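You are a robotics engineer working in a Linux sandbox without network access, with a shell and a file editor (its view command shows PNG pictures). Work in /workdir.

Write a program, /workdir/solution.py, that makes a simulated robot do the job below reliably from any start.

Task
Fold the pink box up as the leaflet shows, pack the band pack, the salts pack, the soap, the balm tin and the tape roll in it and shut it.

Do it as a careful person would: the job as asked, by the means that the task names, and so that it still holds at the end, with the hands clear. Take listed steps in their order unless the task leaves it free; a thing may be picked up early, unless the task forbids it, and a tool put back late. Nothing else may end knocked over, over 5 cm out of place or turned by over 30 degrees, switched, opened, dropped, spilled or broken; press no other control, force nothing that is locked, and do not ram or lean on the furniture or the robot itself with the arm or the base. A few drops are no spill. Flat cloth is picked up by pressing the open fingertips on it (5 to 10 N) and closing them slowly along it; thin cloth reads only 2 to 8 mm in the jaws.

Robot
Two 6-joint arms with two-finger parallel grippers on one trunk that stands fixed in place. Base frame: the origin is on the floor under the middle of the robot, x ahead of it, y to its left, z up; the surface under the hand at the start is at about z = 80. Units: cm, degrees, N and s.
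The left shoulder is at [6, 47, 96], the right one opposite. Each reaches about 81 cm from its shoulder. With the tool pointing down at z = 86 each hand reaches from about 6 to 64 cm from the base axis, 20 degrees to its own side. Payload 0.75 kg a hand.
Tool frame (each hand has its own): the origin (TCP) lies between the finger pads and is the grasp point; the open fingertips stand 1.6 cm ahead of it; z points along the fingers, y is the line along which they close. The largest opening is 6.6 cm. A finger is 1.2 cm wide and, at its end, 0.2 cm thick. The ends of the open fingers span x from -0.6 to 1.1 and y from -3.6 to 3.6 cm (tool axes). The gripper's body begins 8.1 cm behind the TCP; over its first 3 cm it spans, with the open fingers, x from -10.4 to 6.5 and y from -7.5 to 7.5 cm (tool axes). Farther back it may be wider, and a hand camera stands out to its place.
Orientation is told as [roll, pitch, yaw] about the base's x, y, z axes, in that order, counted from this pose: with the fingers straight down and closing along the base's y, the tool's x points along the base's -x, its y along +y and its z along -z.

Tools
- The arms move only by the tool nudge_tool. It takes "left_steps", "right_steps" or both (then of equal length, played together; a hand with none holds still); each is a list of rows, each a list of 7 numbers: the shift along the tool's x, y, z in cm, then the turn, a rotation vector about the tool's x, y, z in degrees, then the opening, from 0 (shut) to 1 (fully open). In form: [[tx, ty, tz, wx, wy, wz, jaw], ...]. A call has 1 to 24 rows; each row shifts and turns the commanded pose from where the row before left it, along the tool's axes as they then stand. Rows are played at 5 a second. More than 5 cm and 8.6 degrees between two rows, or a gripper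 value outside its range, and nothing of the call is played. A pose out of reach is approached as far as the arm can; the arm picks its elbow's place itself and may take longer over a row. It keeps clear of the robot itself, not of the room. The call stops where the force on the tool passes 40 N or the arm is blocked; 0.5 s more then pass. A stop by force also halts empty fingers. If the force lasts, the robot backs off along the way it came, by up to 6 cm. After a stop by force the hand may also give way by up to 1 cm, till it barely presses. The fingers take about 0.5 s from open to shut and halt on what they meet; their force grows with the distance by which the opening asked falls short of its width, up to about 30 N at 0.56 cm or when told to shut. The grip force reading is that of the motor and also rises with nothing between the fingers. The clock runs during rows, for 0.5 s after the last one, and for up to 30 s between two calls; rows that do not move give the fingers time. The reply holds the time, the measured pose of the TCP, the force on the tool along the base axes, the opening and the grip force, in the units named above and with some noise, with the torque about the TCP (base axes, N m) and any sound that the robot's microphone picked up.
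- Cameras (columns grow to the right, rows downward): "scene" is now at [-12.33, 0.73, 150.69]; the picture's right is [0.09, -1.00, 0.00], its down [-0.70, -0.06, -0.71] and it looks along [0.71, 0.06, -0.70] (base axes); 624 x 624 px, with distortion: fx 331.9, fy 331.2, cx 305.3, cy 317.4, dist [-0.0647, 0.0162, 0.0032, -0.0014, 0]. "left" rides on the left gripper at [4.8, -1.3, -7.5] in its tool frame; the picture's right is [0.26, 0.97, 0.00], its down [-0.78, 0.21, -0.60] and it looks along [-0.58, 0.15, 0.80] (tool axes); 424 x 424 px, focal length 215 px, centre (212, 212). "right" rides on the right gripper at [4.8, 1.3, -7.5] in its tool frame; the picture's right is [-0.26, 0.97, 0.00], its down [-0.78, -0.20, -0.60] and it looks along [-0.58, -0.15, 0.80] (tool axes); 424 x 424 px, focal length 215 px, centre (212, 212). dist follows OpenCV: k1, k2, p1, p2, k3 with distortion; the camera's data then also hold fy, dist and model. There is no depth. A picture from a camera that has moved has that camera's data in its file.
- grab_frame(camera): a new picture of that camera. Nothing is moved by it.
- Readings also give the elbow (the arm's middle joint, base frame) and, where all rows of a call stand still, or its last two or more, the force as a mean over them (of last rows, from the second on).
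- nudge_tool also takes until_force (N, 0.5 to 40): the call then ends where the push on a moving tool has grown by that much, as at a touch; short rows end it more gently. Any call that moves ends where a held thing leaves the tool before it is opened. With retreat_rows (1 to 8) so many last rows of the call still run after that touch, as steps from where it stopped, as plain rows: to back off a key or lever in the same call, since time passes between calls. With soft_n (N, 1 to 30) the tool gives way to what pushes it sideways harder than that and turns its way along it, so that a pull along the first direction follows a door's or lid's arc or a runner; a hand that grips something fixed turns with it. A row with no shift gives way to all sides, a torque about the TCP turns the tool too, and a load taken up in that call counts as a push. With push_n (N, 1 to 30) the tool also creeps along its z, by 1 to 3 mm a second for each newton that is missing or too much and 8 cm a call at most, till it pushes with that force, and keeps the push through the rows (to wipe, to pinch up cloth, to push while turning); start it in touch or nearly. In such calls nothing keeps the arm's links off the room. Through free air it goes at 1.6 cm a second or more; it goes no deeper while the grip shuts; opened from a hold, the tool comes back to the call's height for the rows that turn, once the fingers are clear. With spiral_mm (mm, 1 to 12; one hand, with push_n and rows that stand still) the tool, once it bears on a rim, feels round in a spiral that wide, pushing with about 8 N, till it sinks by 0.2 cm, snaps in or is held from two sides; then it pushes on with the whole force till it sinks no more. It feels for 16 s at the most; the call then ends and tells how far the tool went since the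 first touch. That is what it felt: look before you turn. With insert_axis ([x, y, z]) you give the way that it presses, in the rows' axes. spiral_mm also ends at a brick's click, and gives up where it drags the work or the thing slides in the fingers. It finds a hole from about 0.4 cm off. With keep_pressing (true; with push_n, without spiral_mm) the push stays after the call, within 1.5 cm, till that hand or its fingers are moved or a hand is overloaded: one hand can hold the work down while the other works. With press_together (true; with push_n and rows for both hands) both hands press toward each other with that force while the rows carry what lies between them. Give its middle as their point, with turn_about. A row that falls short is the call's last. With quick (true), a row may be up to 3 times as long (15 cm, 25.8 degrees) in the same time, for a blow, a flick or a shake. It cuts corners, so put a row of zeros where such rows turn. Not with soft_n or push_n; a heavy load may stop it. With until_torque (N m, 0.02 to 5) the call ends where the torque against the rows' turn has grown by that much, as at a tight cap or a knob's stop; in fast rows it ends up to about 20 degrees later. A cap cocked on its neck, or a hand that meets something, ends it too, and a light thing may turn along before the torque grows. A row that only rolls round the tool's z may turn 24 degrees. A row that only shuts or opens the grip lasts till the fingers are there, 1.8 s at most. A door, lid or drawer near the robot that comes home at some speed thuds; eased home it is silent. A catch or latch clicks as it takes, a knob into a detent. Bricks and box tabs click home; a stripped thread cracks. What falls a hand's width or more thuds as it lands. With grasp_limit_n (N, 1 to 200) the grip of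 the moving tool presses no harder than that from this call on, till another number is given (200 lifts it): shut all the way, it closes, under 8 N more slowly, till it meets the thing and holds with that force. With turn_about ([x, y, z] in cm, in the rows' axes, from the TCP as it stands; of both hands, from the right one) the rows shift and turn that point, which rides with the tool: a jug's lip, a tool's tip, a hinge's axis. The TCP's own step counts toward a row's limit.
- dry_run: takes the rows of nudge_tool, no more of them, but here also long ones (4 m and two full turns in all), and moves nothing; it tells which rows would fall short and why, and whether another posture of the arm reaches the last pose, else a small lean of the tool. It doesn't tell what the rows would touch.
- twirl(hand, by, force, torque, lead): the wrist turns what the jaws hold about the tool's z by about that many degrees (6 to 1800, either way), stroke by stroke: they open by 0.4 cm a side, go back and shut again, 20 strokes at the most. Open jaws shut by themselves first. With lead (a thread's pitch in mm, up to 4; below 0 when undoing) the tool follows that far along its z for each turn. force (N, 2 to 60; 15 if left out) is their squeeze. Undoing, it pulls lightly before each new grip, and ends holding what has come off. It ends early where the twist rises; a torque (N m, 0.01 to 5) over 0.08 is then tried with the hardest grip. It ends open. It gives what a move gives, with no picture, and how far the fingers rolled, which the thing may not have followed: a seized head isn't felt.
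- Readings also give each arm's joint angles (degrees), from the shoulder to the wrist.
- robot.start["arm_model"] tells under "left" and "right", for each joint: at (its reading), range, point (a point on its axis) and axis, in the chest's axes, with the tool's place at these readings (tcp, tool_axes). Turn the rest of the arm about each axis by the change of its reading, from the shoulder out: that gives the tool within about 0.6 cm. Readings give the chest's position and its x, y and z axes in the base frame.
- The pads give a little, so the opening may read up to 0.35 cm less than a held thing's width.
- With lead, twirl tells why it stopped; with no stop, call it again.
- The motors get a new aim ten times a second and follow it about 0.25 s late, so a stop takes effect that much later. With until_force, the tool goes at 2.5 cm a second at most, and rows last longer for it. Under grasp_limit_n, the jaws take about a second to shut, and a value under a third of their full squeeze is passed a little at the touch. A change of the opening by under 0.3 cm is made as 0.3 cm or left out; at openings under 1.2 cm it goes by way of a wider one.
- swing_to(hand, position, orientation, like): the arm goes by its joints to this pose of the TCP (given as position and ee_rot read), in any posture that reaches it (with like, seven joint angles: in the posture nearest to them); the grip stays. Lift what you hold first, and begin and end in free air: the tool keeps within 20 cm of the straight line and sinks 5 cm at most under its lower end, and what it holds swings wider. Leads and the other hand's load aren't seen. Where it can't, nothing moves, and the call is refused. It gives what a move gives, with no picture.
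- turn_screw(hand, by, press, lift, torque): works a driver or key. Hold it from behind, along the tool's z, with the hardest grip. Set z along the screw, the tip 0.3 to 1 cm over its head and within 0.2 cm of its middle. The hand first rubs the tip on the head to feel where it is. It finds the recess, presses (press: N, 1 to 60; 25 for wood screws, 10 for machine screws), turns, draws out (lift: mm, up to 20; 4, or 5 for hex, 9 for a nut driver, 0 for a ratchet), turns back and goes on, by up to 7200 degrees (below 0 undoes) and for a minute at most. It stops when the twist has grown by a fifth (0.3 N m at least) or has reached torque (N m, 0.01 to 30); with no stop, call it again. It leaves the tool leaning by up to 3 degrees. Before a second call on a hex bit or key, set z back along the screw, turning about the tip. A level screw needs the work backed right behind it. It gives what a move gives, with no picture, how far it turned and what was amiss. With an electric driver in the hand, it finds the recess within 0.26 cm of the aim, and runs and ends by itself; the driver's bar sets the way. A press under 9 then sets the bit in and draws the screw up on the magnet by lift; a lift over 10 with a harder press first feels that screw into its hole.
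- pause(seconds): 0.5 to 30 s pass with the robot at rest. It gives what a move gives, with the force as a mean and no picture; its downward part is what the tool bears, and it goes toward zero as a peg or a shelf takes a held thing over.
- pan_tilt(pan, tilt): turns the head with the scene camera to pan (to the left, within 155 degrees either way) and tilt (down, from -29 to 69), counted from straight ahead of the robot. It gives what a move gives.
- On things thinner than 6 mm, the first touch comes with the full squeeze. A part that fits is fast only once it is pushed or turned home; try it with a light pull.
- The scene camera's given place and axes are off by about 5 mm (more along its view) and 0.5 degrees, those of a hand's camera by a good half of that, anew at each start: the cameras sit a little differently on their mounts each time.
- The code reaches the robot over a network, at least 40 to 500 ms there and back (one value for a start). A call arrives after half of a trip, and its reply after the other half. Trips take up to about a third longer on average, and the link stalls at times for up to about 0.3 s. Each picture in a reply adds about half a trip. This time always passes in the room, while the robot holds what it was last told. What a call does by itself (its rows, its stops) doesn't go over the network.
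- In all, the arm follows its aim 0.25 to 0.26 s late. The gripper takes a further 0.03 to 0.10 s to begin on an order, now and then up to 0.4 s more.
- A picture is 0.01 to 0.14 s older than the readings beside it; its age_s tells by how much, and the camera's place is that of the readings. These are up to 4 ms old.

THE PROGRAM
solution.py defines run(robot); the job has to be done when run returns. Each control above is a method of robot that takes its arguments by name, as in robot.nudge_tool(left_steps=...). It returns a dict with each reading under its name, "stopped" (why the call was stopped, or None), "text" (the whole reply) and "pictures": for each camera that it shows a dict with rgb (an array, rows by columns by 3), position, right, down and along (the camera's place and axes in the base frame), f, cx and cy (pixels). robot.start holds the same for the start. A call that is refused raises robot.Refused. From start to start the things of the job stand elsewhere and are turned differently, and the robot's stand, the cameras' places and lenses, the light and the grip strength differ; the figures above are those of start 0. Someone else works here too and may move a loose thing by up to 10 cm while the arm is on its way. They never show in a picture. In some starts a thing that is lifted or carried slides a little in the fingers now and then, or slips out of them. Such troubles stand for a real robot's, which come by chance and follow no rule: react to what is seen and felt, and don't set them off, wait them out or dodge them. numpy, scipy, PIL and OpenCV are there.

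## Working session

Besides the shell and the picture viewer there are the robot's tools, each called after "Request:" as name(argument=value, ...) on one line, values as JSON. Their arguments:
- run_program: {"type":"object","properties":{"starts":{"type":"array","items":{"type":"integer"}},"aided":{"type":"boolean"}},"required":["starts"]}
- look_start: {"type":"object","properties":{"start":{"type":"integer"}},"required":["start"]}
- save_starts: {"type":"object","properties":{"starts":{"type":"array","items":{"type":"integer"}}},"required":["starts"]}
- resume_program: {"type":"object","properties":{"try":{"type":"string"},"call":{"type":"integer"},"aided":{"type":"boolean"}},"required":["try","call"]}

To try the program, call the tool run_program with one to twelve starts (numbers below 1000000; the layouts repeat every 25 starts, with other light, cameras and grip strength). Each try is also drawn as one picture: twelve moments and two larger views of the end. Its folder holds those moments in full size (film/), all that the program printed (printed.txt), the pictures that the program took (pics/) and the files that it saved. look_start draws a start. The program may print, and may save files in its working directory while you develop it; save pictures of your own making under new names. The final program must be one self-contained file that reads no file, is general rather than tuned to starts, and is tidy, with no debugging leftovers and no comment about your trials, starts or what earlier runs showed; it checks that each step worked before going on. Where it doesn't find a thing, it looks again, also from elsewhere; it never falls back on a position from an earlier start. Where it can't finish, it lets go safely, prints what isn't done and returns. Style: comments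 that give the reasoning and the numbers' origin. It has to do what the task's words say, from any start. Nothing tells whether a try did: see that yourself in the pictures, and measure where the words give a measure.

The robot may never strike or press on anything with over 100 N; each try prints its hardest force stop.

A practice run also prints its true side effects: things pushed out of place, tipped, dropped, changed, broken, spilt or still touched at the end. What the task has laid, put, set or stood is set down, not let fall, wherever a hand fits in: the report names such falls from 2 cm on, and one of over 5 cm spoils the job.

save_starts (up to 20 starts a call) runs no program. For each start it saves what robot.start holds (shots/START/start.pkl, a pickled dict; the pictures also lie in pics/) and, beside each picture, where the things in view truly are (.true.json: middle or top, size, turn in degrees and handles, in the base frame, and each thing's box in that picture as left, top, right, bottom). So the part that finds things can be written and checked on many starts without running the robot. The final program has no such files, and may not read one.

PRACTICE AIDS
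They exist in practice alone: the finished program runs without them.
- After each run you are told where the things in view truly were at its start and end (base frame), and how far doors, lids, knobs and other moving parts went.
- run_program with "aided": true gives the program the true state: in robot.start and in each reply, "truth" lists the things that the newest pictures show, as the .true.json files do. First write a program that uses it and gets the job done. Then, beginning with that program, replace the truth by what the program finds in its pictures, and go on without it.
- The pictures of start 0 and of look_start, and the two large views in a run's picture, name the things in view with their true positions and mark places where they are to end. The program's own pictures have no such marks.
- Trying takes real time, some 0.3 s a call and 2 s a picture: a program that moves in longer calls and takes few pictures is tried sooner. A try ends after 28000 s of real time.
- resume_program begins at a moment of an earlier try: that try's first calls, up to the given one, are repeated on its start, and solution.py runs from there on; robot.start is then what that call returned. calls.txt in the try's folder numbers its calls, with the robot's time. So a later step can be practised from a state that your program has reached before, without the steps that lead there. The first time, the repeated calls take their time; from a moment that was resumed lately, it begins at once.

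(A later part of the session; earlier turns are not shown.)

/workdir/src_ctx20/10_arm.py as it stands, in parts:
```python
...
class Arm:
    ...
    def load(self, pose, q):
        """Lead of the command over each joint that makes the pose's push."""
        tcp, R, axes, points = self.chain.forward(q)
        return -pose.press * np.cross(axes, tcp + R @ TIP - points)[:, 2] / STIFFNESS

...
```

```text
truly, at the end (base frame, cm): pink box inside top [40.2, 21.1, 80.3], turned 0.0 degrees; pink box back wall middle [40.3, 29.2, 82.6], turned to 87.6 degrees (shut 90.0, open 0.0); pink box lid middle [40.2, 21.7, 84.7], turned to 94.7 degrees (shut 90.0, open 0.0); pink box left side middle [29.1, 21.1, 82.6], turned to 90.8 degrees (shut 90.0, open 0.0); pink box wall top middle [40.1, 13.1, 85.0], turned to 91.6 degrees (shut 90.0, open 0.0); pink box right side middle [51.4, 20.9, 82.6], turned to 89.6 degrees (shut 90.0, open 0.0); pink box lid flap middle [40.1, 13.9, 82.4], turned to 85.0 degrees (shut 90.0, open 0.0); pink box inner wall middle [40.1, 13.5, 82.6], turned to 87.6 degrees (shut 90.0, open 0.0); pink box front wall middle [40.1, 12.8, 82.6], turned to 89.4 degrees (shut 90.0, open 0.0); dark goods tray middle [33.5, -19.9, 80.5], turned -9.0 degrees; middle bench drawer middle [45.0, 25.0, 66.8], slid to 0.0 (shut 0.0, open 36.0); strap ring middle [49.7, -24.5, 80.2], turned 0.0 degrees; clear key middle [53.1, -18.5, 85.9], slid to -0.0 (shut 0.0, open 0.2); start key middle [53.1, -14.5, 85.9], slid to -0.0 (shut 0.0, open 0.2); hold timer middle [52.5, -14.5, 82.9], turned -90.0 degrees; add key middle [53.1, -10.5, 85.9], slid to -0.0 (shut 0.0, open 0.2)
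truly, parts that move: pink box inner wall turns from 90 (shut) to 0 (open) degrees: -0 at the start, -1.4 to 108.6 on the way, 87.6 at the end; pink box wall top turns from 90 (shut) to 0 (open) degrees: -0 at the start, -0 to 149.1 on the way, 91.6 at the end; clear key slides from 0 (shut) to 2 (open) mm: -0 at the start, -0 to -0 on the way, -0 at the end; pink box front wall turns from 90 (shut) to 0 (open) degrees: -0 at the start, -0.5 to 91.7 on the way, 89.4 at the end; pink box left front ear turns from 90 (shut) to 0 (open) degrees: -0 at the start, -44.9 to 146.9 on the way, 89.6 at the end; start key slides from 0 (shut) to 2 (open) mm: -0 at the start, -0 to -0 on the way, -0 at the end; add key slides from 0 (shut) to 2 (open) mm: -0 at the start, -0 to -0 on the way, -0 at the end; pink box left side turns from 90 (shut) to 0 (open) degrees: 0 at the start, 0 to 150.7 on the way, 90.8 at the end
Trying to fold in the near ears: the box has crept away.
The box is folded, packed and shut.

start 557: the program ran to its end; ended at 1487 s after 698 calls; force stops 0; side effects: none; picture: runs/130_start557/film.png
truly, at the start (base frame, cm): pink box middle [56.6, 33.2, 80.1], turned 8.0 degrees; band pack middle [53.5, 5.6, 81.5], turned -87.0 degrees; pink box inside top [56.5, 33.3, 80.3], turned 8.0 degrees; salts pack middle [46.1, 5.8, 81.6], turned -94.0 degrees; soap middle [38.8, 5.7, 81.3], turned -88.0 degrees; balm tin middle [50.0, -4.2, 81.3], turned -90.0 degrees; tape roll middle [41.5, -4.2, 81.6], turned -90.0 degrees; pink box left side middle [43.1, 31.2, 80.1], turned to 0.0 degrees (shut 90.0, open 0.0); pink box left back ear middle [41.6, 41.6, 80.1], turned to 0.0 degrees (shut 90.0, open 0.0); pink box left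 front ear middle [44.7, 20.5, 80.1], turned to -0.0 degrees (shut 90.0, open 0.0); pink box left lid wing middle [41.1, 52.1, 80.1], turned to 0.0 degrees (shut 90.0, open 0.0); pink box back wall middle [55.0, 43.7, 80.1], turned to -0.0 degrees (shut 90.0, open 0.0); pink box front wall middle [58.1, 22.6, 80.1], turned to -0.0 degrees (shut 90.0, open 0.0); sweat towel middle [67.1, -57.2, 81.1], its own corners [[60.2, -70.1, 80.3], [61.0, -70.2, 80.9], [61.9, -70.6, 81.4], [60.0, -69.0, 81.9]], 26% lying open; pink box lid middle [53.6, 53.7, 80.1], turned to 0.0 degrees (shut 90.0, open 0.0); pink box wall top middle [58.5, 19.9, 80.1], turned to -0.0 degrees (shut 90.0, open 0.0)
truly, at the end (base frame, cm): pink box inside top [40.1, 22.3, 80.3], turned 2.0 degrees; pink box back wall middle [39.8, 30.4, 82.6], turned to 87.6 degrees (shut 90.0, open 0.0); pink box lid middle [40.1, 22.8, 84.7], turned to 94.8 degrees (shut 90.0, open 0.0); pink box left side middle [29.0, 21.7, 82.6], turned to 91.5 degrees (shut 90.0, open 0.0); pink box wall top middle [40.4, 14.3, 85.0], turned to 94.9 degrees (shut 90.0, open 0.0); pink box right side middle [51.2, 22.6, 82.6], turned to 89.8 degrees (shut 90.0, open 0.0); pink box lid flap middle [40.4, 15.1, 82.4], turned to 84.8 degrees (shut 90.0, open 0.0); pink box inner wall middle [40.4, 14.7, 82.6], turned to 84.3 degrees (shut 90.0, open 0.0); pink box front wall middle [40.4, 13.9, 82.6], turned to 89.4 degrees (shut 90.0, open 0.0); middle bench drawer middle [55.0, 35.0, 66.8], slid to 0.0 (shut 0.0, open 36.0); dark goods tray middle [46.1, 0.9, 80.5], turned -90.0 degrees; add key middle [63.1, -0.5, 85.9], slid to -0.0 (shut 0.0, open 0.2)
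truly, parts that move: pink box left side turns from 90 (shut) to 0 (open) degrees: 0 at the start, 0 to 150.9 on the way, 91.5 at the end; pink box left back ear turns from 90 (shut) to 0 (open) degrees: 0 at the start, -45.7 to 165.6 on the way, 89.5 at the end; pink box left front ear turns from 90 (shut) to 0 (open) degrees: -0 at the start, -45.7 to 145 on the way, 89.6 at the end; pink box left lid wing turns from 90 (shut) to 0 (open) degrees: 0 at the start, 0 to 166.4 on the way, 98 at the end; pink box back wall turns from 90 (shut) to 0 (open) degrees: -0 at the start, -1.3 to 90.7 on the way, 87.6 at the end; pink box front wall turns from 90 (shut) to 0 (open) degrees: -0 at the start, -0.1 to 90.8 on the way, 89.4 at the end; pink box lid turns from 90 (shut) to 0 (open) degrees: 0 at the start, -1.9 to 94.8 on the way, 94.8 at the end; pink box wall top turns from 90 (shut) to 0 (open) degrees: -0 at the start, -0 to 149 on the way, 94.9 at the end
The box is folded, packed and shut.

start 558: the program ran to its end; ended at 1283 s after 728 calls; force stops 1, the hardest at 40 N; side effects: none; picture: runs/130_start558/film.png
truly, at the start (base frame, cm): pink box middle [45.3, 22.3, 80.1], turned 6.0 degrees; band pack middle [39.4, -18.9, 81.5], turned 179.0 degrees; pink box inside top [45.2, 22.4, 80.3], turned 6.0 degrees; salts pack middle [40.0, -11.5, 81.6], turned 172.0 degrees; soap middle [40.4, -4.2, 81.3], turned 178.0 degrees; balm tin middle [29.8, -14.8, 81.3], turned 176.0 degrees; tape roll middle [30.4, -6.3, 81.6], turned 176.0 degrees; dark goods tray middle [35.3, -11.1, 80.5], turned 176.0 degrees; pink box left side middle [31.7, 20.9, 80.1], turned to 0.0 degrees (shut 90.0, open 0.0); pink box left front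 ear middle [32.8, 10.2, 80.1], turned to -0.0 degrees (shut 90.0, open 0.0); pink box front wall middle [46.4, 11.7, 80.1], turned to -0.0 degrees (shut 90.0, open 0.0); pink box left back ear middle [30.7, 31.4, 80.1], turned to 0.0 degrees (shut 90.0, open 0.0); pink box wall top middle [46.6, 8.9, 80.1], turned to -0.0 degrees (shut 90.0, open 0.0); pink box back wall middle [44.2, 32.8, 80.1], turned to -0.0 degrees (shut 90.0, open 0.0); start key middle [53.1, -14.5, 85.9], slid to -0.0 (shut 0.0, open 0.2); add key middle [53.1, -10.5, 85.9], slid to -0.0 (shut 0.0, open 0.2)
truly, at the end (base frame, cm): pink box inside top [40.0, 22.4, 80.3], turned 0.0 degrees; pink box back wall middle [40.0, 30.5, 82.6], turned to 87.6 degrees (shut 90.0, open 0.0); pink box lid middle [40.0, 22.9, 84.8], turned to 94.4 degrees (shut 90.0, open 0.0); pink box left side middle [28.9, 22.2, 82.6], turned to 91.5 degrees (shut 90.0, open 0.0); pink box wall top middle [40.0, 14.4, 85.0], turned to 94.9 degrees (shut 90.0, open 0.0); pink box right side middle [51.2, 22.2, 82.6], turned to 89.8 degrees (shut 90.0, open 0.0); pink box lid flap middle [40.0, 15.2, 82.5], turned to 85.3 degrees (shut 90.0, open 0.0); pink box inner wall middle [40.0, 14.8, 82.6], turned to 84.2 degrees (shut 90.0, open 0.0); pink box front wall middle [40.0, 14.1, 82.6], turned to 89.4 degrees (shut 90.0, open 0.0); middle bench drawer middle [45.0, 25.0, 66.8], slid to 0.0 (shut 0.0, open 36.0); strap ring middle [49.7, -24.5, 80.2], turned 0.0 degrees; clear key middle [53.1, -18.5, 85.9], slid to -0.0 (shut 0.0, open 0.2); dark goods tray middle [35.3, -11.1, 80.5], turned 176.0 degrees; start key middle [53.1, -14.5, 85.9], slid to -0.0 (shut 0.0, open 0.2); hold timer middle [52.5, -14.5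, 82.9], turned -90.0 degrees; add key middle [53.1, -10.5, 85.9], slid to -0.0 (shut 0.0, open 0.2)
truly, parts that move: pink box left side turns from 90 (shut) to 0 (open) degrees: 0 at the start, 0 to 148.6 on the way, 91.5 at the end; pink box left front ear turns from 90 (shut) to 0 (open) degrees: -0 at the start, -36.5 to 149 on the way, 89.6 at the end; pink box front wall turns from 90 (shut) to 0 (open) degrees: -0 at the start, -0.4 to 91.9 on the way, 89.4 at the end; pink box left back ear turns from 90 (shut) to 0 (open) degrees: 0 at the start, -36.4 to 162.2 on the way, 90.5 at the end; pink box wall top turns from 90 (shut) to 0 (open) degrees: -0 at the start, -0 to 153.6 on the way, 94.9 at the end; pink box back wall turns from 90 (shut) to 0 (open) degrees: -0 at the start, -1.1 to 90.7 on the way, 87.6 at the end; start key slides from 0 (shut) to 2 (open) mm: -0 at the start, -0 to -0 on the way, -0 at the end; add key slides from 0 (shut) to 2 (open) mm: -0 at the start, -0 to -0 on the way, -0 at the end
Trying to fold in the near ears: the box has crept away.
The box is folded, packed and shut.

start 559: the program ran to its end; ended at 1502 s after 743 calls; force stops 1, the hardest at 45 N; side effects: none; picture: runs/130_start559/film.png
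truly, at the start (base frame, cm): pink box middle [45.3, 28.3, 80.1], turned 7.0 degrees; band pack middle [29.6, 2.0, 81.5], turned 2.0 degrees; pink box inside top [45.3, 28.5, 80.3], turned 7.0 degrees; salts pack middle [29.3, -5.4, 81.6], turned -5.0 degrees; soap middle [29.3, -12.7, 81.3], turned 1.0 degrees; balm tin middle [39.4, -1.7, 81.3], turned -1.0 degrees; tape roll middle [39.2, -10.2, 81.6], turned -1.0 degrees; dark goods tray middle [34.1, -5.6, 80.5], turned -1.0 degrees; start key middle [53.1, -4.5, 85.9], slid to -0.0 (shut 0.0, open 0.2); clear key middle [53.1, -8.5, 85.9], slid to -0.0 (shut 0.0, open 0.2); add key middle [53.1, -0.5, 85.9], slid to -0.0 (shut 0.0, open 0.2); hold timer middle [52.5, -4.5, 82.9], turned -90.0 degrees; pink box left side middle [31.8, 26.7, 80.1], turned to 0.0 degrees (shut 90.0, open 0.0); strap ring middle [49.7, -14.5, 80.2], turned 0.0 degrees; pink box left back ear middle [30.6, 37.2, 80.1], turned to 0.0 degrees (shut 90.0, open 0.0); pink box back wall middle [44.1, 38.8, 80.1], turned to -0.0 degrees (shut 90.0, open 0.0)
truly, at the end (base frame, cm): pink box inside top [41.0, 21.3, 80.3], turned -1.0 degrees; pink box back wall middle [41.2, 29.4, 82.6], turned to 87.6 degrees (shut 90.0, open 0.0); pink box lid middle [41.0, 21.9, 84.7], turned to 94.8 degrees (shut 90.0, open 0.0); pink box left side middle [29.8, 21.4, 82.6], turned to 90.2 degrees (shut 90.0, open 0.0); pink box wall top middle [40.8, 13.3, 85.0], turned to 94.9 degrees (shut 90.0, open 0.0); pink box right side middle [52.1, 20.9, 82.6], turned to 89.9 degrees (shut 90.0, open 0.0); pink box lid flap middle [40.8, 14.2, 82.4], turned to 84.8 degrees (shut 90.0, open 0.0); pink box inner wall middle [40.8, 13.7, 82.6],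 turned to 84.2 degrees (shut 90.0, open 0.0); pink box front wall middle [40.8, 13.0, 82.6], turned to 89.4 degrees (shut 90.0, open 0.0); middle bench drawer middle [45.0, 35.0, 66.8], slid to 0.0 (shut 0.0, open 36.0); add key middle [53.1, -0.5, 85.9], slid to -0.0 (shut 0.0, open 0.2); strap ring middle [49.7, -14.5, 80.2], turned 0.0 degrees; dark goods tray middle [34.2, -5.7, 80.5], turned -1.0 degrees; card box leaflet middle [78.4, 34.0, 93.3], turned -79.0 degrees; start key middle [53.1, -4.5, 85.9], slid to -0.0 (shut 0.0, open 0.2); clear key middle [53.1, -8.5, 85.9], slid to -0.0 (shut 0.0, open 0.2)
truly, parts that move: start key slides from 0 (shut) to 2 (open) mm: -0 at the start, -0 to -0 on the way, -0 at the end; clear key slides from 0 (shut) to 2 (open) mm: -0 at the start, -0 to -0 on the way, -0 at the end; add key slides from 0 (shut) to 2 (open) mm: -0 at the start, -0 to -0 on the way, -0 at the end; pink box left side turns from 90 (shut) to 0 (open) degrees: 0 at the start, 0 to 151.5 on the way, 90.2 at the end; pink box left back ear turns from 90 (shut) to 0 (open) degrees: 0 at the start, -47.7 to 167 on the way, 89.5 at the end; pink box back wall turns from 90 (shut) to 0 (open) degrees: -0 at the start, -1.1 to 90.7 on the way, 87.6 at the end; pink box left front ear turns from 90 (shut) to 0 (open) degrees: -0 at the start, -47.8 to 145.3 on the way, 89.6 at the end; pink box front wall turns from 90 (shut) to 0 (open) degrees: -0 at the start, -0.2 to 90.5 on the way, 89.4 at the end
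The box is folded, packed and shut.

start 560: the program ran to its end; ended at 1646 s after 917 calls; force stops 4, the hardest at 50 N; side effects: none; picture: runs/130_start560/film.png
truly, at the start (base frame, cm): pink box middle [48.8, 10.9, 80.1], turned -8.0 degrees; band pack middle [47.1, -16.3, 81.5], turned -87.0 degrees; pink box inside top [48.8, 11.0, 80.3], turned -8.0 degrees; salts pack middle [39.7, -16.1, 81.6], turned -94.0 degrees; soap middle [32.4, -16.1, 81.3], turned -88.0 degrees; balm tin middle [43.6, -26.1, 81.3], turned -90.0 degrees; tape roll middle [35.1, -26.1, 81.6], turned -90.0 degrees; pink box left front ear middle [33.7, 2.2, 80.1], turned to -0.0 degrees (shut 90.0, open 0.0); pink box left side middle [35.3, 12.9, 80.1], turned to 0.0 degrees (shut 90.0, open 0.0); pink box front wall middle [47.2, 0.3, 80.1], turned to -0.0 degrees (shut 90.0, open 0.0); pink box wall top middle [46.8, -2.4, 80.1], turned to -0.0 degrees (shut 90.0, open 0.0); pink box left back ear middle [36.9, 23.3, 80.1], turned to 0.0 degrees (shut 90.0, open 0.0); pink box inner wall middle [46.4, -5.1, 80.1], turned to -0.0 degrees (shut 90.0, open 0.0); dark goods tray middle [39.6, -20.9, 80.5], turned -90.0 degrees; pink box back wall middle [50.3, 21.4, 80.1], turned to -0.0 degrees (shut 90.0, open 0.0); add key middle [58.1, -20.5, 85.9], slid to -0.0 (shut 0.0, open 0.2)
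truly, at the end (base frame, cm): pink box inside top [40.2, 20.3, 80.3], turned 1.0 degrees; pink box back wall middle [40.1, 28.4, 82.6], turned to 87.6 degrees (shut 90.0, open 0.0); pink box lid middle [40.2, 20.9, 84.7], turned to 94.8 degrees (shut 90.0, open 0.0); pink box left side middle [29.2, 20.0, 82.6], turned to 91.1 degrees (shut 90.0, open 0.0); pink box wall top middle [40.4, 12.3, 85.0], turned to 94.9 degrees (shut 90.0, open 0.0); pink box right side middle [51.4, 20.4, 82.6], turned to 89.8 degrees (shut 90.0, open 0.0); pink box lid flap middle [40.4, 13.2, 82.4], turned to 84.8 degrees (shut 90.0, open 0.0); pink box inner wall middle [40.4, 12.7, 82.6], turned to 84.3 degrees (shut 90.0, open 0.0); pink box front wall middle [40.4, 12.0, 82.6], turned to 89.5 degrees (shut 90.0, open 0.0); dark goods tray middle [39.6, -20.9, 80.5], turned -90.0 degrees; clear key middle [58.1, -28.5, 85.9], slid to -0.0 (shut 0.0, open 0.2); strap ring middle [54.7, -34.5, 80.2], turned 0.0 degrees; start key middle [58.1, -24.5, 85.9], slid to -0.0 (shut 0.0, open 0.2); hold timer middle [57.5, -24.5, 82.9], turned -90.0 degrees; add key middle [58.1, -20.5, 85.9], slid to -0.0 (shut 0.0, open 0.2); middle bench drawer middle [50.0, 15.0, 66.8], slid to 0.0 (shut 0.0, open 36.0)
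truly, parts that move: pink box left front ear turns from 90 (shut) to 0 (open) degrees: -0 at the start, -37.2 to 151.1 on the way, 89.6 at the end; pink box left side turns from 90 (shut) to 0 (open) degrees: 0 at the start, 0 to 148.9 on the way, 91.1 at the end; pink box front wall turns from 90 (shut) to 0 (open) degrees: -0 at the start, -0.1 to 105.4 on the way, 89.5 at the end; pink box wall top turns from 90 (shut) to 0 (open) degrees: -0 at the start, -0 to 147.9 on the way, 94.9 at the end; pink box left back ear turns from 90 (shut) to 0 (open) degrees: 0 at the start, -37.2 to 164.3 on the way, 89.5 at the end; pink box inner wall turns from 90 (shut) to 0 (open) degrees: -0 at the start, -1.3 to 109.6 on the way, 84.3 at the end; pink box back wall turns from 90 (shut) to 0 (open) degrees: -0 at the start, -1.3 to 90.7 on the way, 87.6 at the end; add key slides from 0 (shut) to 2 (open) mm: -0 at the start, -0 to -0 on the way, -0 at the end
Trying to fold in the near ears: the box has crept away.
Trying to fold up the near wing: the wing- panel would not fold.
The box is folded, packed and shut.

start 561: the program ran to its end; ended at 1412 s after 760 calls; force stops 0; side effects: none; picture: runs/130_start561/film.png
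truly, at the start (base frame, cm): pink box middle [42.4, 19.7, 80.1], turned 20.0 degrees; band pack middle [43.5, -9.4, 81.5], turned -87.0 degrees; pink box inside top [42.3, 19.8, 80.3], turned 20.0 degrees; salts pack middle [36.1, -9.2, 81.6], turned -94.0 degrees; soap middle [28.8, -9.3, 81.3], turned -88.0 degrees; balm tin middle [40.0, -19.2, 81.3], turned -90.0 degrees; tape roll middle [31.5, -19.2, 81.6], turned -90.0 degrees; pink box left front ear middle [33.2, 5.0, 80.1], turned to -0.0 degrees (shut 90.0, open 0.0); pink box left side middle [29.5, 15.1, 80.1], turned to 0.0 degrees (shut 90.0, open 0.0); pink box front wall middle [45.9, 9.7, 80.1], turned to -0.0 degrees (shut 90.0, open 0.0); pink box wall top middle [46.9, 7.0, 80.1], turned to -0.0 degrees (shut 90.0, open 0.0); pink box inner wall middle [47.8, 4.5, 80.1], turned to -0.0 degrees (shut 90.0, open 0.0); pink box left back ear middle [26.0, 25.1, 80.1], turned to 0.0 degrees (shut 90.0, open 0.0); pink box back wall middle [38.8, 29.7, 80.1], turned to -0.0 degrees (shut 90.0, open 0.0); dark goods tray middle [36.0, -14.0, 80.5], turned -90.0 degrees; pink box right front ear middle [58.8, 14.1, 80.1], turned to -0.0 degrees (shut 90.0, open 0.0)
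truly, at the end (base frame, cm): pink box inside top [40.3, 22.1, 80.3], turned 0.0 degrees; pink box back wall middle [40.3, 30.2, 82.6], turned to 87.6 degrees (shut 90.0, open 0.0); pink box lid middle [40.3, 22.7, 84.8], turned to 94.4 degrees (shut 90.0, open 0.0); pink box left side middle [29.2, 21.9, 82.6], turned to 90.2 degrees (shut 90.0, open 0.0); pink box wall top middle [40.4, 14.1, 85.0], turned to 91.0 degrees (shut 90.0, open 0.0); pink box right side middle [51.5, 22.1, 82.6], turned to 89.5 degrees (shut 90.0, open 0.0); pink box lid flap middle [40.4, 15.0, 82.5], turned to 85.3 degrees (shut 90.0, open 0.0); pink box inner wall middle [40.4, 14.5, 82.6], turned to 88.2 degrees (shut 90.0, open 0.0); pink box front wall middle [40.4, 13.8, 82.6], turned to 89.4 degrees (shut 90.0, open 0.0); clear key middle [53.1, -23.5, 85.9], slid to -0.0 (shut 0.0, open 0.2); strap ring middle [49.7, -29.5, 80.2], turned 0.0 degrees; dark goods tray middle [36.0, -14.0, 80.5], turned -90.0 degrees; start key middle [53.1, -19.5, 85.9], slid to -0.0 (shut 0.0, open 0.2); middle bench drawer middle [45.0, 20.0, 66.8], slid to 0.0 (shut 0.0, open 36.0); hold timer middle [52.5, -19.5, 82.9], turned -90.0 degrees; add key middle [53.1, -15.5, 85.9], slid to -0.0 (shut 0.0, open 0.2)
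truly, parts that move: pink box left front ear turns from 90 (shut) to 0 (open) degrees: -0 at the start, -39.2 to 149.9 on the way, 89.6 at the end; pink box left side turns from 90 (shut) to 0 (open) degrees: 0 at the start, 0 to 149.3 on the way, 90.2 at the end; pink box front wall turns from 90 (shut) to 0 (open) degrees: -0 at the start, -0.7 to 90.5 on the way, 89.4 at the end; pink box wall top turns from 90 (shut) to 0 (open) degrees: -0 at the start, -0 to 144 on the way, 91 at the end; pink box inner wall turns from 90 (shut) to 0 (open) degrees: -0 at the start, -1.7 to 109 on the way, 88.2 at the end; pink box left back ear turns from 90 (shut) to 0 (open) degrees: 0 at the start, -39.2 to 163.4 on the way, 89.9 at the end; pink box back wall turns from 90 (shut) to 0 (open) degrees: -0 at the start, -1 to 90.6 on the way, 87.6 at the end; pink box right front ear turns from 90 (shut) to 0 (open) degrees: -0 at the start, -54.6 to 145.1 on the way, 83.7 at the end
Trying to fold up the far side: the box has crept away.
Trying to fold in the far ears: the box has crept away.
Trying to fold in the near ears: the box has crept away.
The box is folded, packed and shut.
```

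```bash
cd /workdir; cat ends.py; ls runs/130_start550/pics | tail -32 | tr '\n' ' '; ls runs/130_start550/film; cat src/57_lid.py
```

```text
import sys,glob,cv2,numpy as np
ims=[]
for d in sorted(glob.glob('runs/%s_*'%sys.argv[1])):
    f=sorted(glob.glob(d+'/pics/*scene.png'),key=lambda f:int(f.split('/')[-1].split('_')[0]))[-1]
    im=cv2.resize(cv2.imread(f)[240:480,70:430],(420,280),interpolation=cv2.INTER_CUBIC)
    cv2.putText(im,d[-3:],(3,16),0,.6,(0,255,255),2); ims.append(im)
while len(ims)%4: ims.append(ims[0]*0)
cv2.imwrite('m.png',np.vstack([np.hstack(ims[i:i+4]) for i in range(0,len(ims),4)]))
705_left.json 705_left.png 707_scene.json 707_scene.png 708_left.json 708_left.png 709_left.json 709_left.png 711_scene.json 711_scene.png 712_left.json 712_left.png 714_scene.json 714_scene.png 715_right.json 715_right.png 721_scene.json 721_scene.png 722_left.json 722_left.png 733_scene.json 733_scene.png 734_left.json 734_left.png 754_scene.json 754_scene.png 755_left.json 755_left.png 757_scene.json 757_scene.png 758_left.json 758_left.png 00_0s.png
01_202s.png
02_430s.png
03_651s.png
04_739s.png
05_858s.png
06_942s.png
07_1031s.png
08_1073s.png
09_1226s.png
10_1252s.png
11_1347s.png

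    # ------------------------------------------------------------ shutting

    def chock(self, y, z):
        """The right hand's open fingertips, as a stop high up before the front wall."""
        for lean in (40, 44, 48, 52):
            # The gripper's body sinks as the hand leans.
            pose = Pose(self.box.at(-6, FRONT_Y, 3.4 + 0.06 * (lean - 40)),
                        self.box.R @ turn(Z, 90) @ turn(Y, -lean) @ DOWN, OPEN)
            if self.right.ease([pose]) > 2:
                break
        return pose.but(self.box.R @ vec(0, y, z))

    def back_box(self):
        """The packed box is lighter than its creases are stiff: unbacked, it would slide away."""
        arm = self.right
        arm.travel(self.chock(-5, 5.6), TABLE + 9)
        self.look(arm)
        arm.move(self.chock(-1.8, 0))
        arm.settle(0.2, 2)
        arm.move(self.chock(-0.3, 0), speed=3)

    def look_at_lid(self, hinges, behind=12):
        high = LidPoses.corner(self.box.angle["back"], self.box.angle["lid"])[1] + 13
        self.left.travel(LidPoses(self.box).section.pose(behind, max(15, high), 0, OPEN), CLEAR)
        self.look(self.left, hinges)
        return self.box.angle["back"], self.box.angle["lid"]

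    def raise_back(self):
        """Swing the lid up by its near wing, along the arc that bends the back wall's crease.

        A fresh crease is stiff till it yields, and soft from then on, so the one that yields
        first takes the whole bend. A grip this near the lid's crease has little leverage on it,
        and a hand that turns less than the lid takes more off it by the pads' friction. The
        arc is wide enough to lift the box's back a little, so that the goods' weight helps too.
        """
        arm, at = self.left, LidPoses(self.box)
        back, lid = self.box.angle["back"], self.box.angle["lid"]
        grasp = at.holding(back, lid, -10)
        arm.travel(grasp.but(-5 * grasp.R[:, 2], gap=4.0), CLEAR)
        arm.move(grasp.but(gap=4.0), speed=6)
        arm.settle(0.2, 2)
        arm.move(grasp, rest=10, grasp_limit_n=22)
        self.trace("wing held")
        arc = [(4, 2, -8, 1), (12, 5, -3, 2), (22, 7, 5, 3), (34, 8, 14, 3), (48, 8, 22, 3), (64, 8, 30, 2)]
        if arm.move(*[at.holding(max(b, back), l, lean, tip) for b, l, lean, tip in arc], speed=1.5):
            arm.wait(8)
            self.trace("back up")
            arm.move(at.holding(48, 4, 22), at.holding(34, 0, 14), speed=5)
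        arm.grip(4.0)
        arm.move(arm.goal.but(-6 * arm.goal.R[:, 2]))
        self.box.angle["back"] = max(back, 26 - lid / 2)

    def push_over(self):
        """Push the back wall up and the lid down, tuck the flap in and press the lid home."""
        arm, at = self.left, LidPoses(self.box)
        back, lid = self.box.angle["back"], self.box.angle["lid"]

        def behind(b, l, **place):
            return at.pushing(b, l, max(-70, b + l - 160), **place)

        way = [behind(back, lid, inset=-5, off=2.5), behind(back, lid, inset=2.1, off=1.2)]
        arm.travel(way[0], TABLE + 20)
        arm.move(way[1], speed=8)
        arm.settle(0.3, 2)
        # The back wall goes first: its crease is the softer, and the push has more leverage on it.
        # The flap's edge swings out between the jaws, and passes only if the push is near its crease.
        for b, l, inset in ((40, 10, 2.0), (60, 12, 2.0), (76, 16, 2.1), (82, 30, 2.6), (86, 42, 3.2)):
            if b + l > back + lid:
                done = arm.move(behind(b, l, inset=inset), speed=7)
                self.trace("over %d" % (b + l))
                if not done or np.linalg.norm(arm.pose().tip - arm.goal.tip) > 1.5:
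                    arm.move(*way[::-1], speed=7)
                    raise Trouble("the lid jams on its way")
                way.append(arm.goal)
        self.right.move(self.chock(-4, 1.0))
        self.right.travel(PARKED, TABLE + 6)
        # To pass the front wall the flap must be bent in by 98 degrees. That is done while the
        # lid is steep, with both fingertips sliding toward the crease, so that the light box
        # is pushed down and not away. Beyond 100 degrees the pinch holds by friction alone.
        high = max(0.0, arm.pose().tip[2] - arm.goal.tip[2])
        done = arm.move(*[at.tucking(*step) for step in (
            (38, self.box.angle["flap"] - 8, 3.3, 3.1), (39, 75, 3.2, 3.0), (41, 90, 3.05, 2.8),
            (44, 105, 2.9, 2.55), (48, 118, 2.75, 2.4), (58, 118, 2.75, 2.4), (68, 118, 2.75, 2.4),
            (77, 114, 2.75, 2.4), (80.5, 110, 2.75, 2.4))], speed=3, rest=2)
        self.trace("tucked")
        # A flap or wing that has landed on a wall keeps the hand from getting down.
        if not done or arm.pose().tip[2] > arm.goal.tip[2] + high + 0.8:
            arm.move(at.pushing(90, 70, 10, 5.5, 2.75), *way[::-1], speed=6)
            raise Trouble("the flap does not go in")
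        # The lid goes on down as the flap is let go, or the flap would lever itself out over the wall.
        arm.move(at.pushing(90, 84.5, 20, 3.5, 2.75, press=2), speed=1.5)
        self.trace("released")
        arm.move(at.pushing(90, 88, 0, 5.0, 2.75, press=2), at.pushing(90, 89, -8, 5.5, 2.75), speed=2)
        self.trace("down")
        self.press_lid(10)
        arm.move(arm.goal.but(14 * Z))

    def press_lid(self, seconds):
        """Held for a while, the creases lose some of the spring that the flap's friction has to bear."""
        arm = self.left
        home = LidPoses(self.box).pushing(90, 90, -10, 5.5, 2.75)
        arm.move(home, speed=2)
        arm.move(home.but(press=4), rest=3)
        arm.wait(seconds)
        self.trace("pressed")
        arm.move(home.but(1.5 * Z), home.but(5 * Z, gap=OPEN), speed=3)

    def close_lid(self):
        anywhere = {"back": (0, 75), "lid": (-15, 66), "flap": (10, 110)}
        self.look_at_lid(anywhere if self.box.angle["back"] + self.box.angle["lid"] > 10 else {"flap": (10, 110)})
        self.back_box()
        back, lid = self.look_at_lid({})
        # The back wall has to lead the lid, or the wings would come down on the back ears.
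        if back < np.clip(lid + 8, 18, 30):
            self.raise_back()
            back, lid = self.look_at_lid({"back": (0, 50), "lid": (-6, 50)})
        if back < np.clip(lid, 12, 24):
            raise Trouble("the back wall does not stay up")
        self.push_over()
        # The rim of the open box looks much like a shut lid, but the goods give it away.
        views = self.view(), self.view(self.left)
        if any(good.find(view, within=5) for good in self.goods for view in views):
            raise Trouble("the lid has sprung open again")
        self.box.angle.update(back=90, lid=90, flap=88)

    def shut(self):
        if self.box.angle["back"] < 82:
            self.close_lid()
        for least in (176.5, 172):
            if sum(self.look_at_lid({"lid": (60, 95)}, -2)) > least:
                return
            self.left.travel(LidPoses(self.box).pushing(90, self.box.angle["lid"], -10, 5.5, 2.75, 2.0), CLEAR)
            self.press_lid(28)
        raise Trouble("the lid does not stay down")
```

```bash
cd /workdir && cat > ends2.py <<'EOF'
import sys,glob,cv2,json,numpy as np
ims=[]
for d in sorted(glob.glob('runs/%s_*'%sys.argv[1])):
    num=lambda f:int(f.split('/')[-1].split('_')[0])
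    fs=sorted(glob.glob(d+'/pics/*scene.png'),key=num)
    r=max(num(f) for f in glob.glob(d+'/pics/*right.png'))
    before=[f for f in fs if num(f)<r-1][-1]
    for f in (before,fs[-1]):
        c=json.load(open(f[:-3]+'json')); v=np.array([40,20,82.])-c['position']
        u=[int(np.clip(c['c'+a]+c['f']*(v@c[k])/(v@c['along']),95,529)) for a,k in (('x','right'),('y','down'))]
        im=cv2.resize(cv2.imread(f)[u[1]-70:u[1]+70,u[0]-65:u[0]+75],(290,290),interpolation=cv2.INTER_CUBIC)
        cv2.putText(im,d[-3:],(3,16),0,.6,(0,255,255),2); ims.append(im)
while len(ims)%6: ims.append(ims[0]*0)
cv2.imwrite('m.png',np.vstack([np.hstack(ims[i:i+6]) for i in range(0,len(ims),6)]))
EOF
python3 ends2.py 130
```

```text
(no output)
```

View /workdir/m.png

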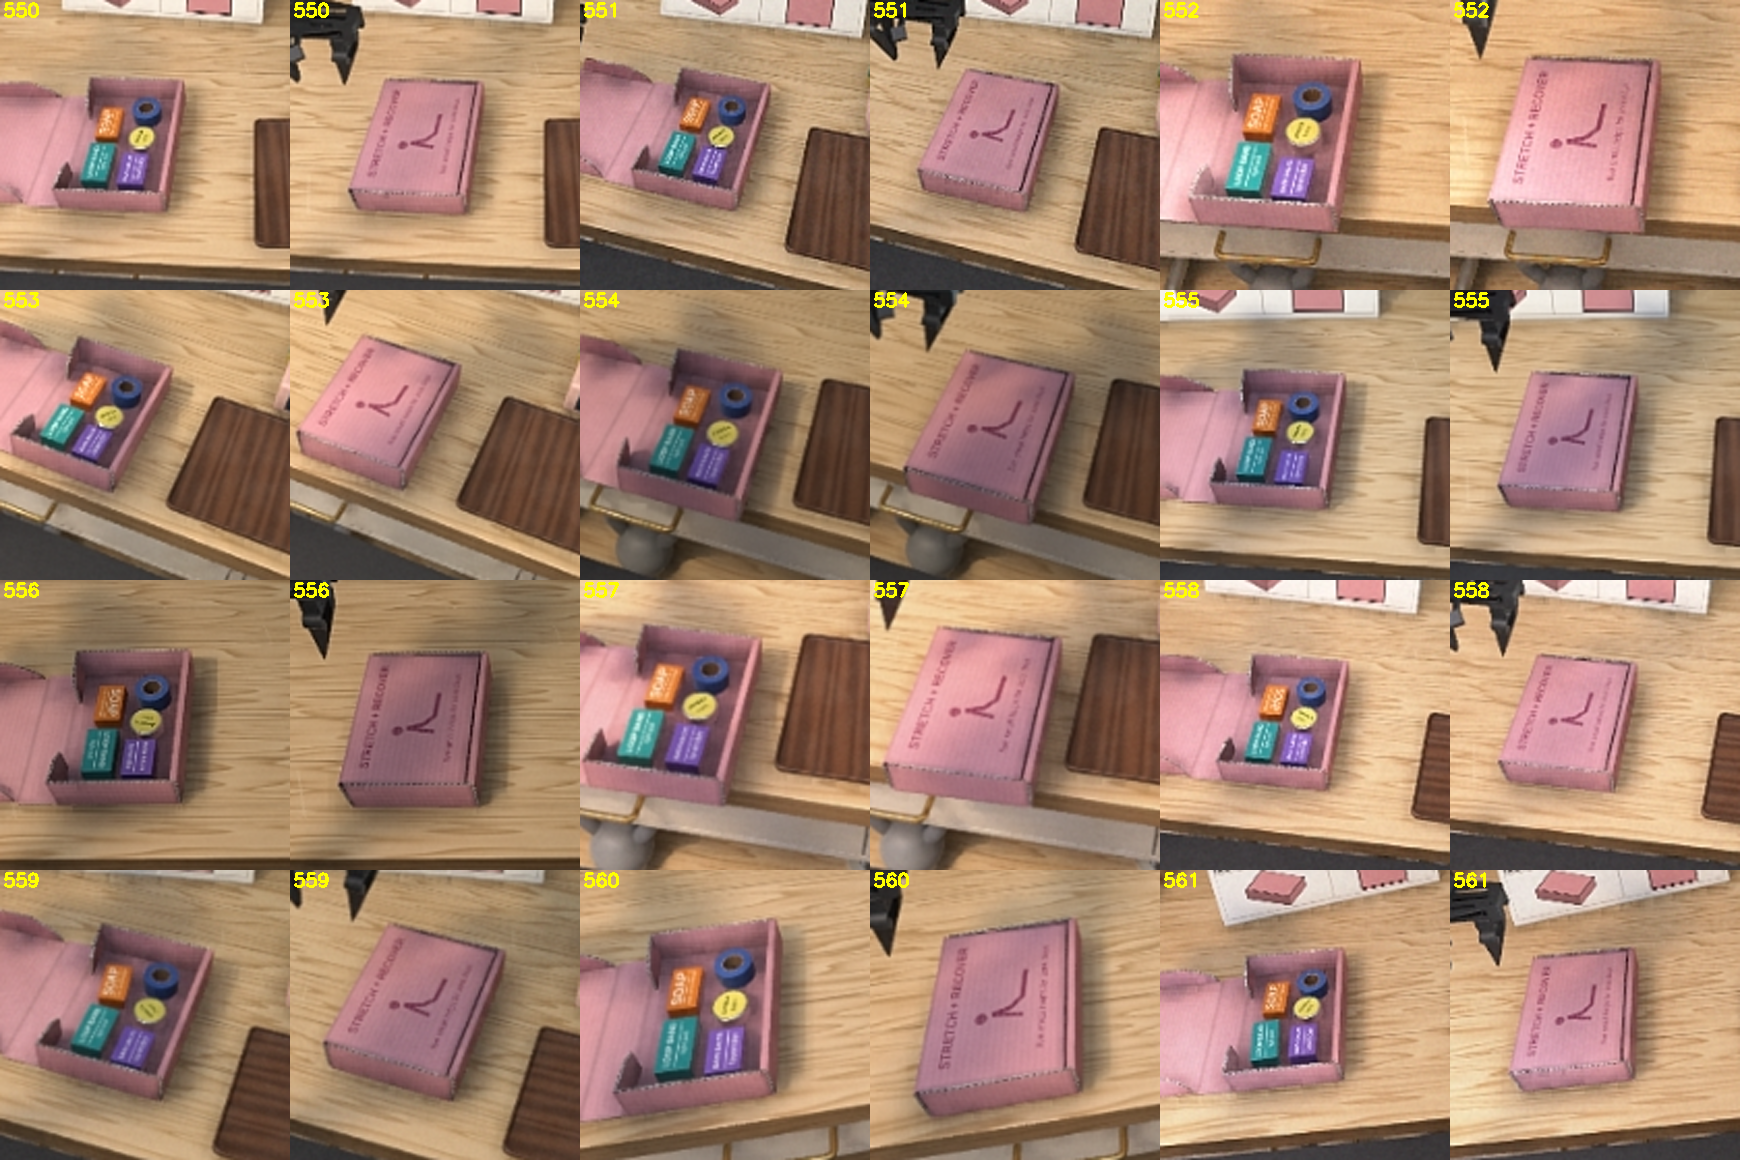

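```bash
cd /workdir && cmp solution.py final_v3.py && grep -nE -i "trial|\btries\b|\bruns?\b|\bstarts?\b|earlier|truth|debug|open\(|pickle|imwrite|imread|trace|TODO|measured" solution.py | grep -vE "start[,)\.\[ ]|tries[=)]" | cut -c1-170; grep -nE "^import|^from|print\(" solution.py; sed -n 1,22p solution.py; grep -nE '(#|""").*\bstart' solution.py | cut -c1-160
```

```text
210:        Measured in slow steps. The shoulder's friction grows with the arm's reach.
412:# The blank in its own frame, in cm, measured on pictures of it: the origin is under the
423:    """A stiff panel. Its outline starts with the two ends of its crease."""
721:        # At a fold the outer faces run on a little, round the corner.
734:        # seen edge-on it is the cut, which is zigzagged where it runs across the flutes.
1068:    """Hand poses in an upright plane: u runs from the origin along out, v up from the bench.
2207:def run(robot):
11:import math
12:import re
14:import cv2
15:import numpy as np
16:from scipy.spatial.transform import Rotation
910:    def footprint(self, yaw, margin=0.0):
1786:                    and not self.blocked(good, p + good.footprint(side, 0.7)).any()
1922:        x, y, _ = ((good.p + good.footprint(good.yaw) - self.box.p) @ self.box.R).T
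2144:                print("Letting go: %s." % trouble)
2202:                print("Trying to %s: %s." % (what, trouble))
2219:        print("Giving up: %s." % trouble)
2220:    print("Not done: %s." % "; ".join(undone) if undone else "The box is folded, packed and shut.")
"""Fold the pink mailer box as its leaflet shows, pack five goods in it and shut it.

The blank is modelled as stiff panels on creases. The model is fitted to the pictures of the
head and of a hand, which tells where the box is, how far each crease is folded and where the
hand truly is. The left hand folds, with one fingertip holding the card down; the right one
holds up the front wall, backs the box and fetches goods that the left one cannot reach.
Every step is checked in a new picture, and is repeated if it has not worked.

Units are cm, degrees and N, and places are in the base frame, unless a comment says otherwise.
"""
import math
import re

import cv2
import numpy as np
from scipy.spatial.transform import Rotation

TABLE = 80.0            # height of the bench top, cm
OPEN = 6.6              # largest opening of the jaws, cm
TIP = np.array([0.3, 0.0, 1.6])         # midway between the fingertips, in tool axes
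DOWN = np.diag([-1.0, 1.0, -1.0])       # tool axes at orientation [0, 0, 0]
X, Y, Z = np.eye(3)
78:    """Kinematics of one arm, from robot.start["arm_model"]."""
423:    """A stiff panel. Its outline starts with the two ends of its crease."""
1097:    """Fold angle, tilt and opening of the hand, step by step, from start to end.
```

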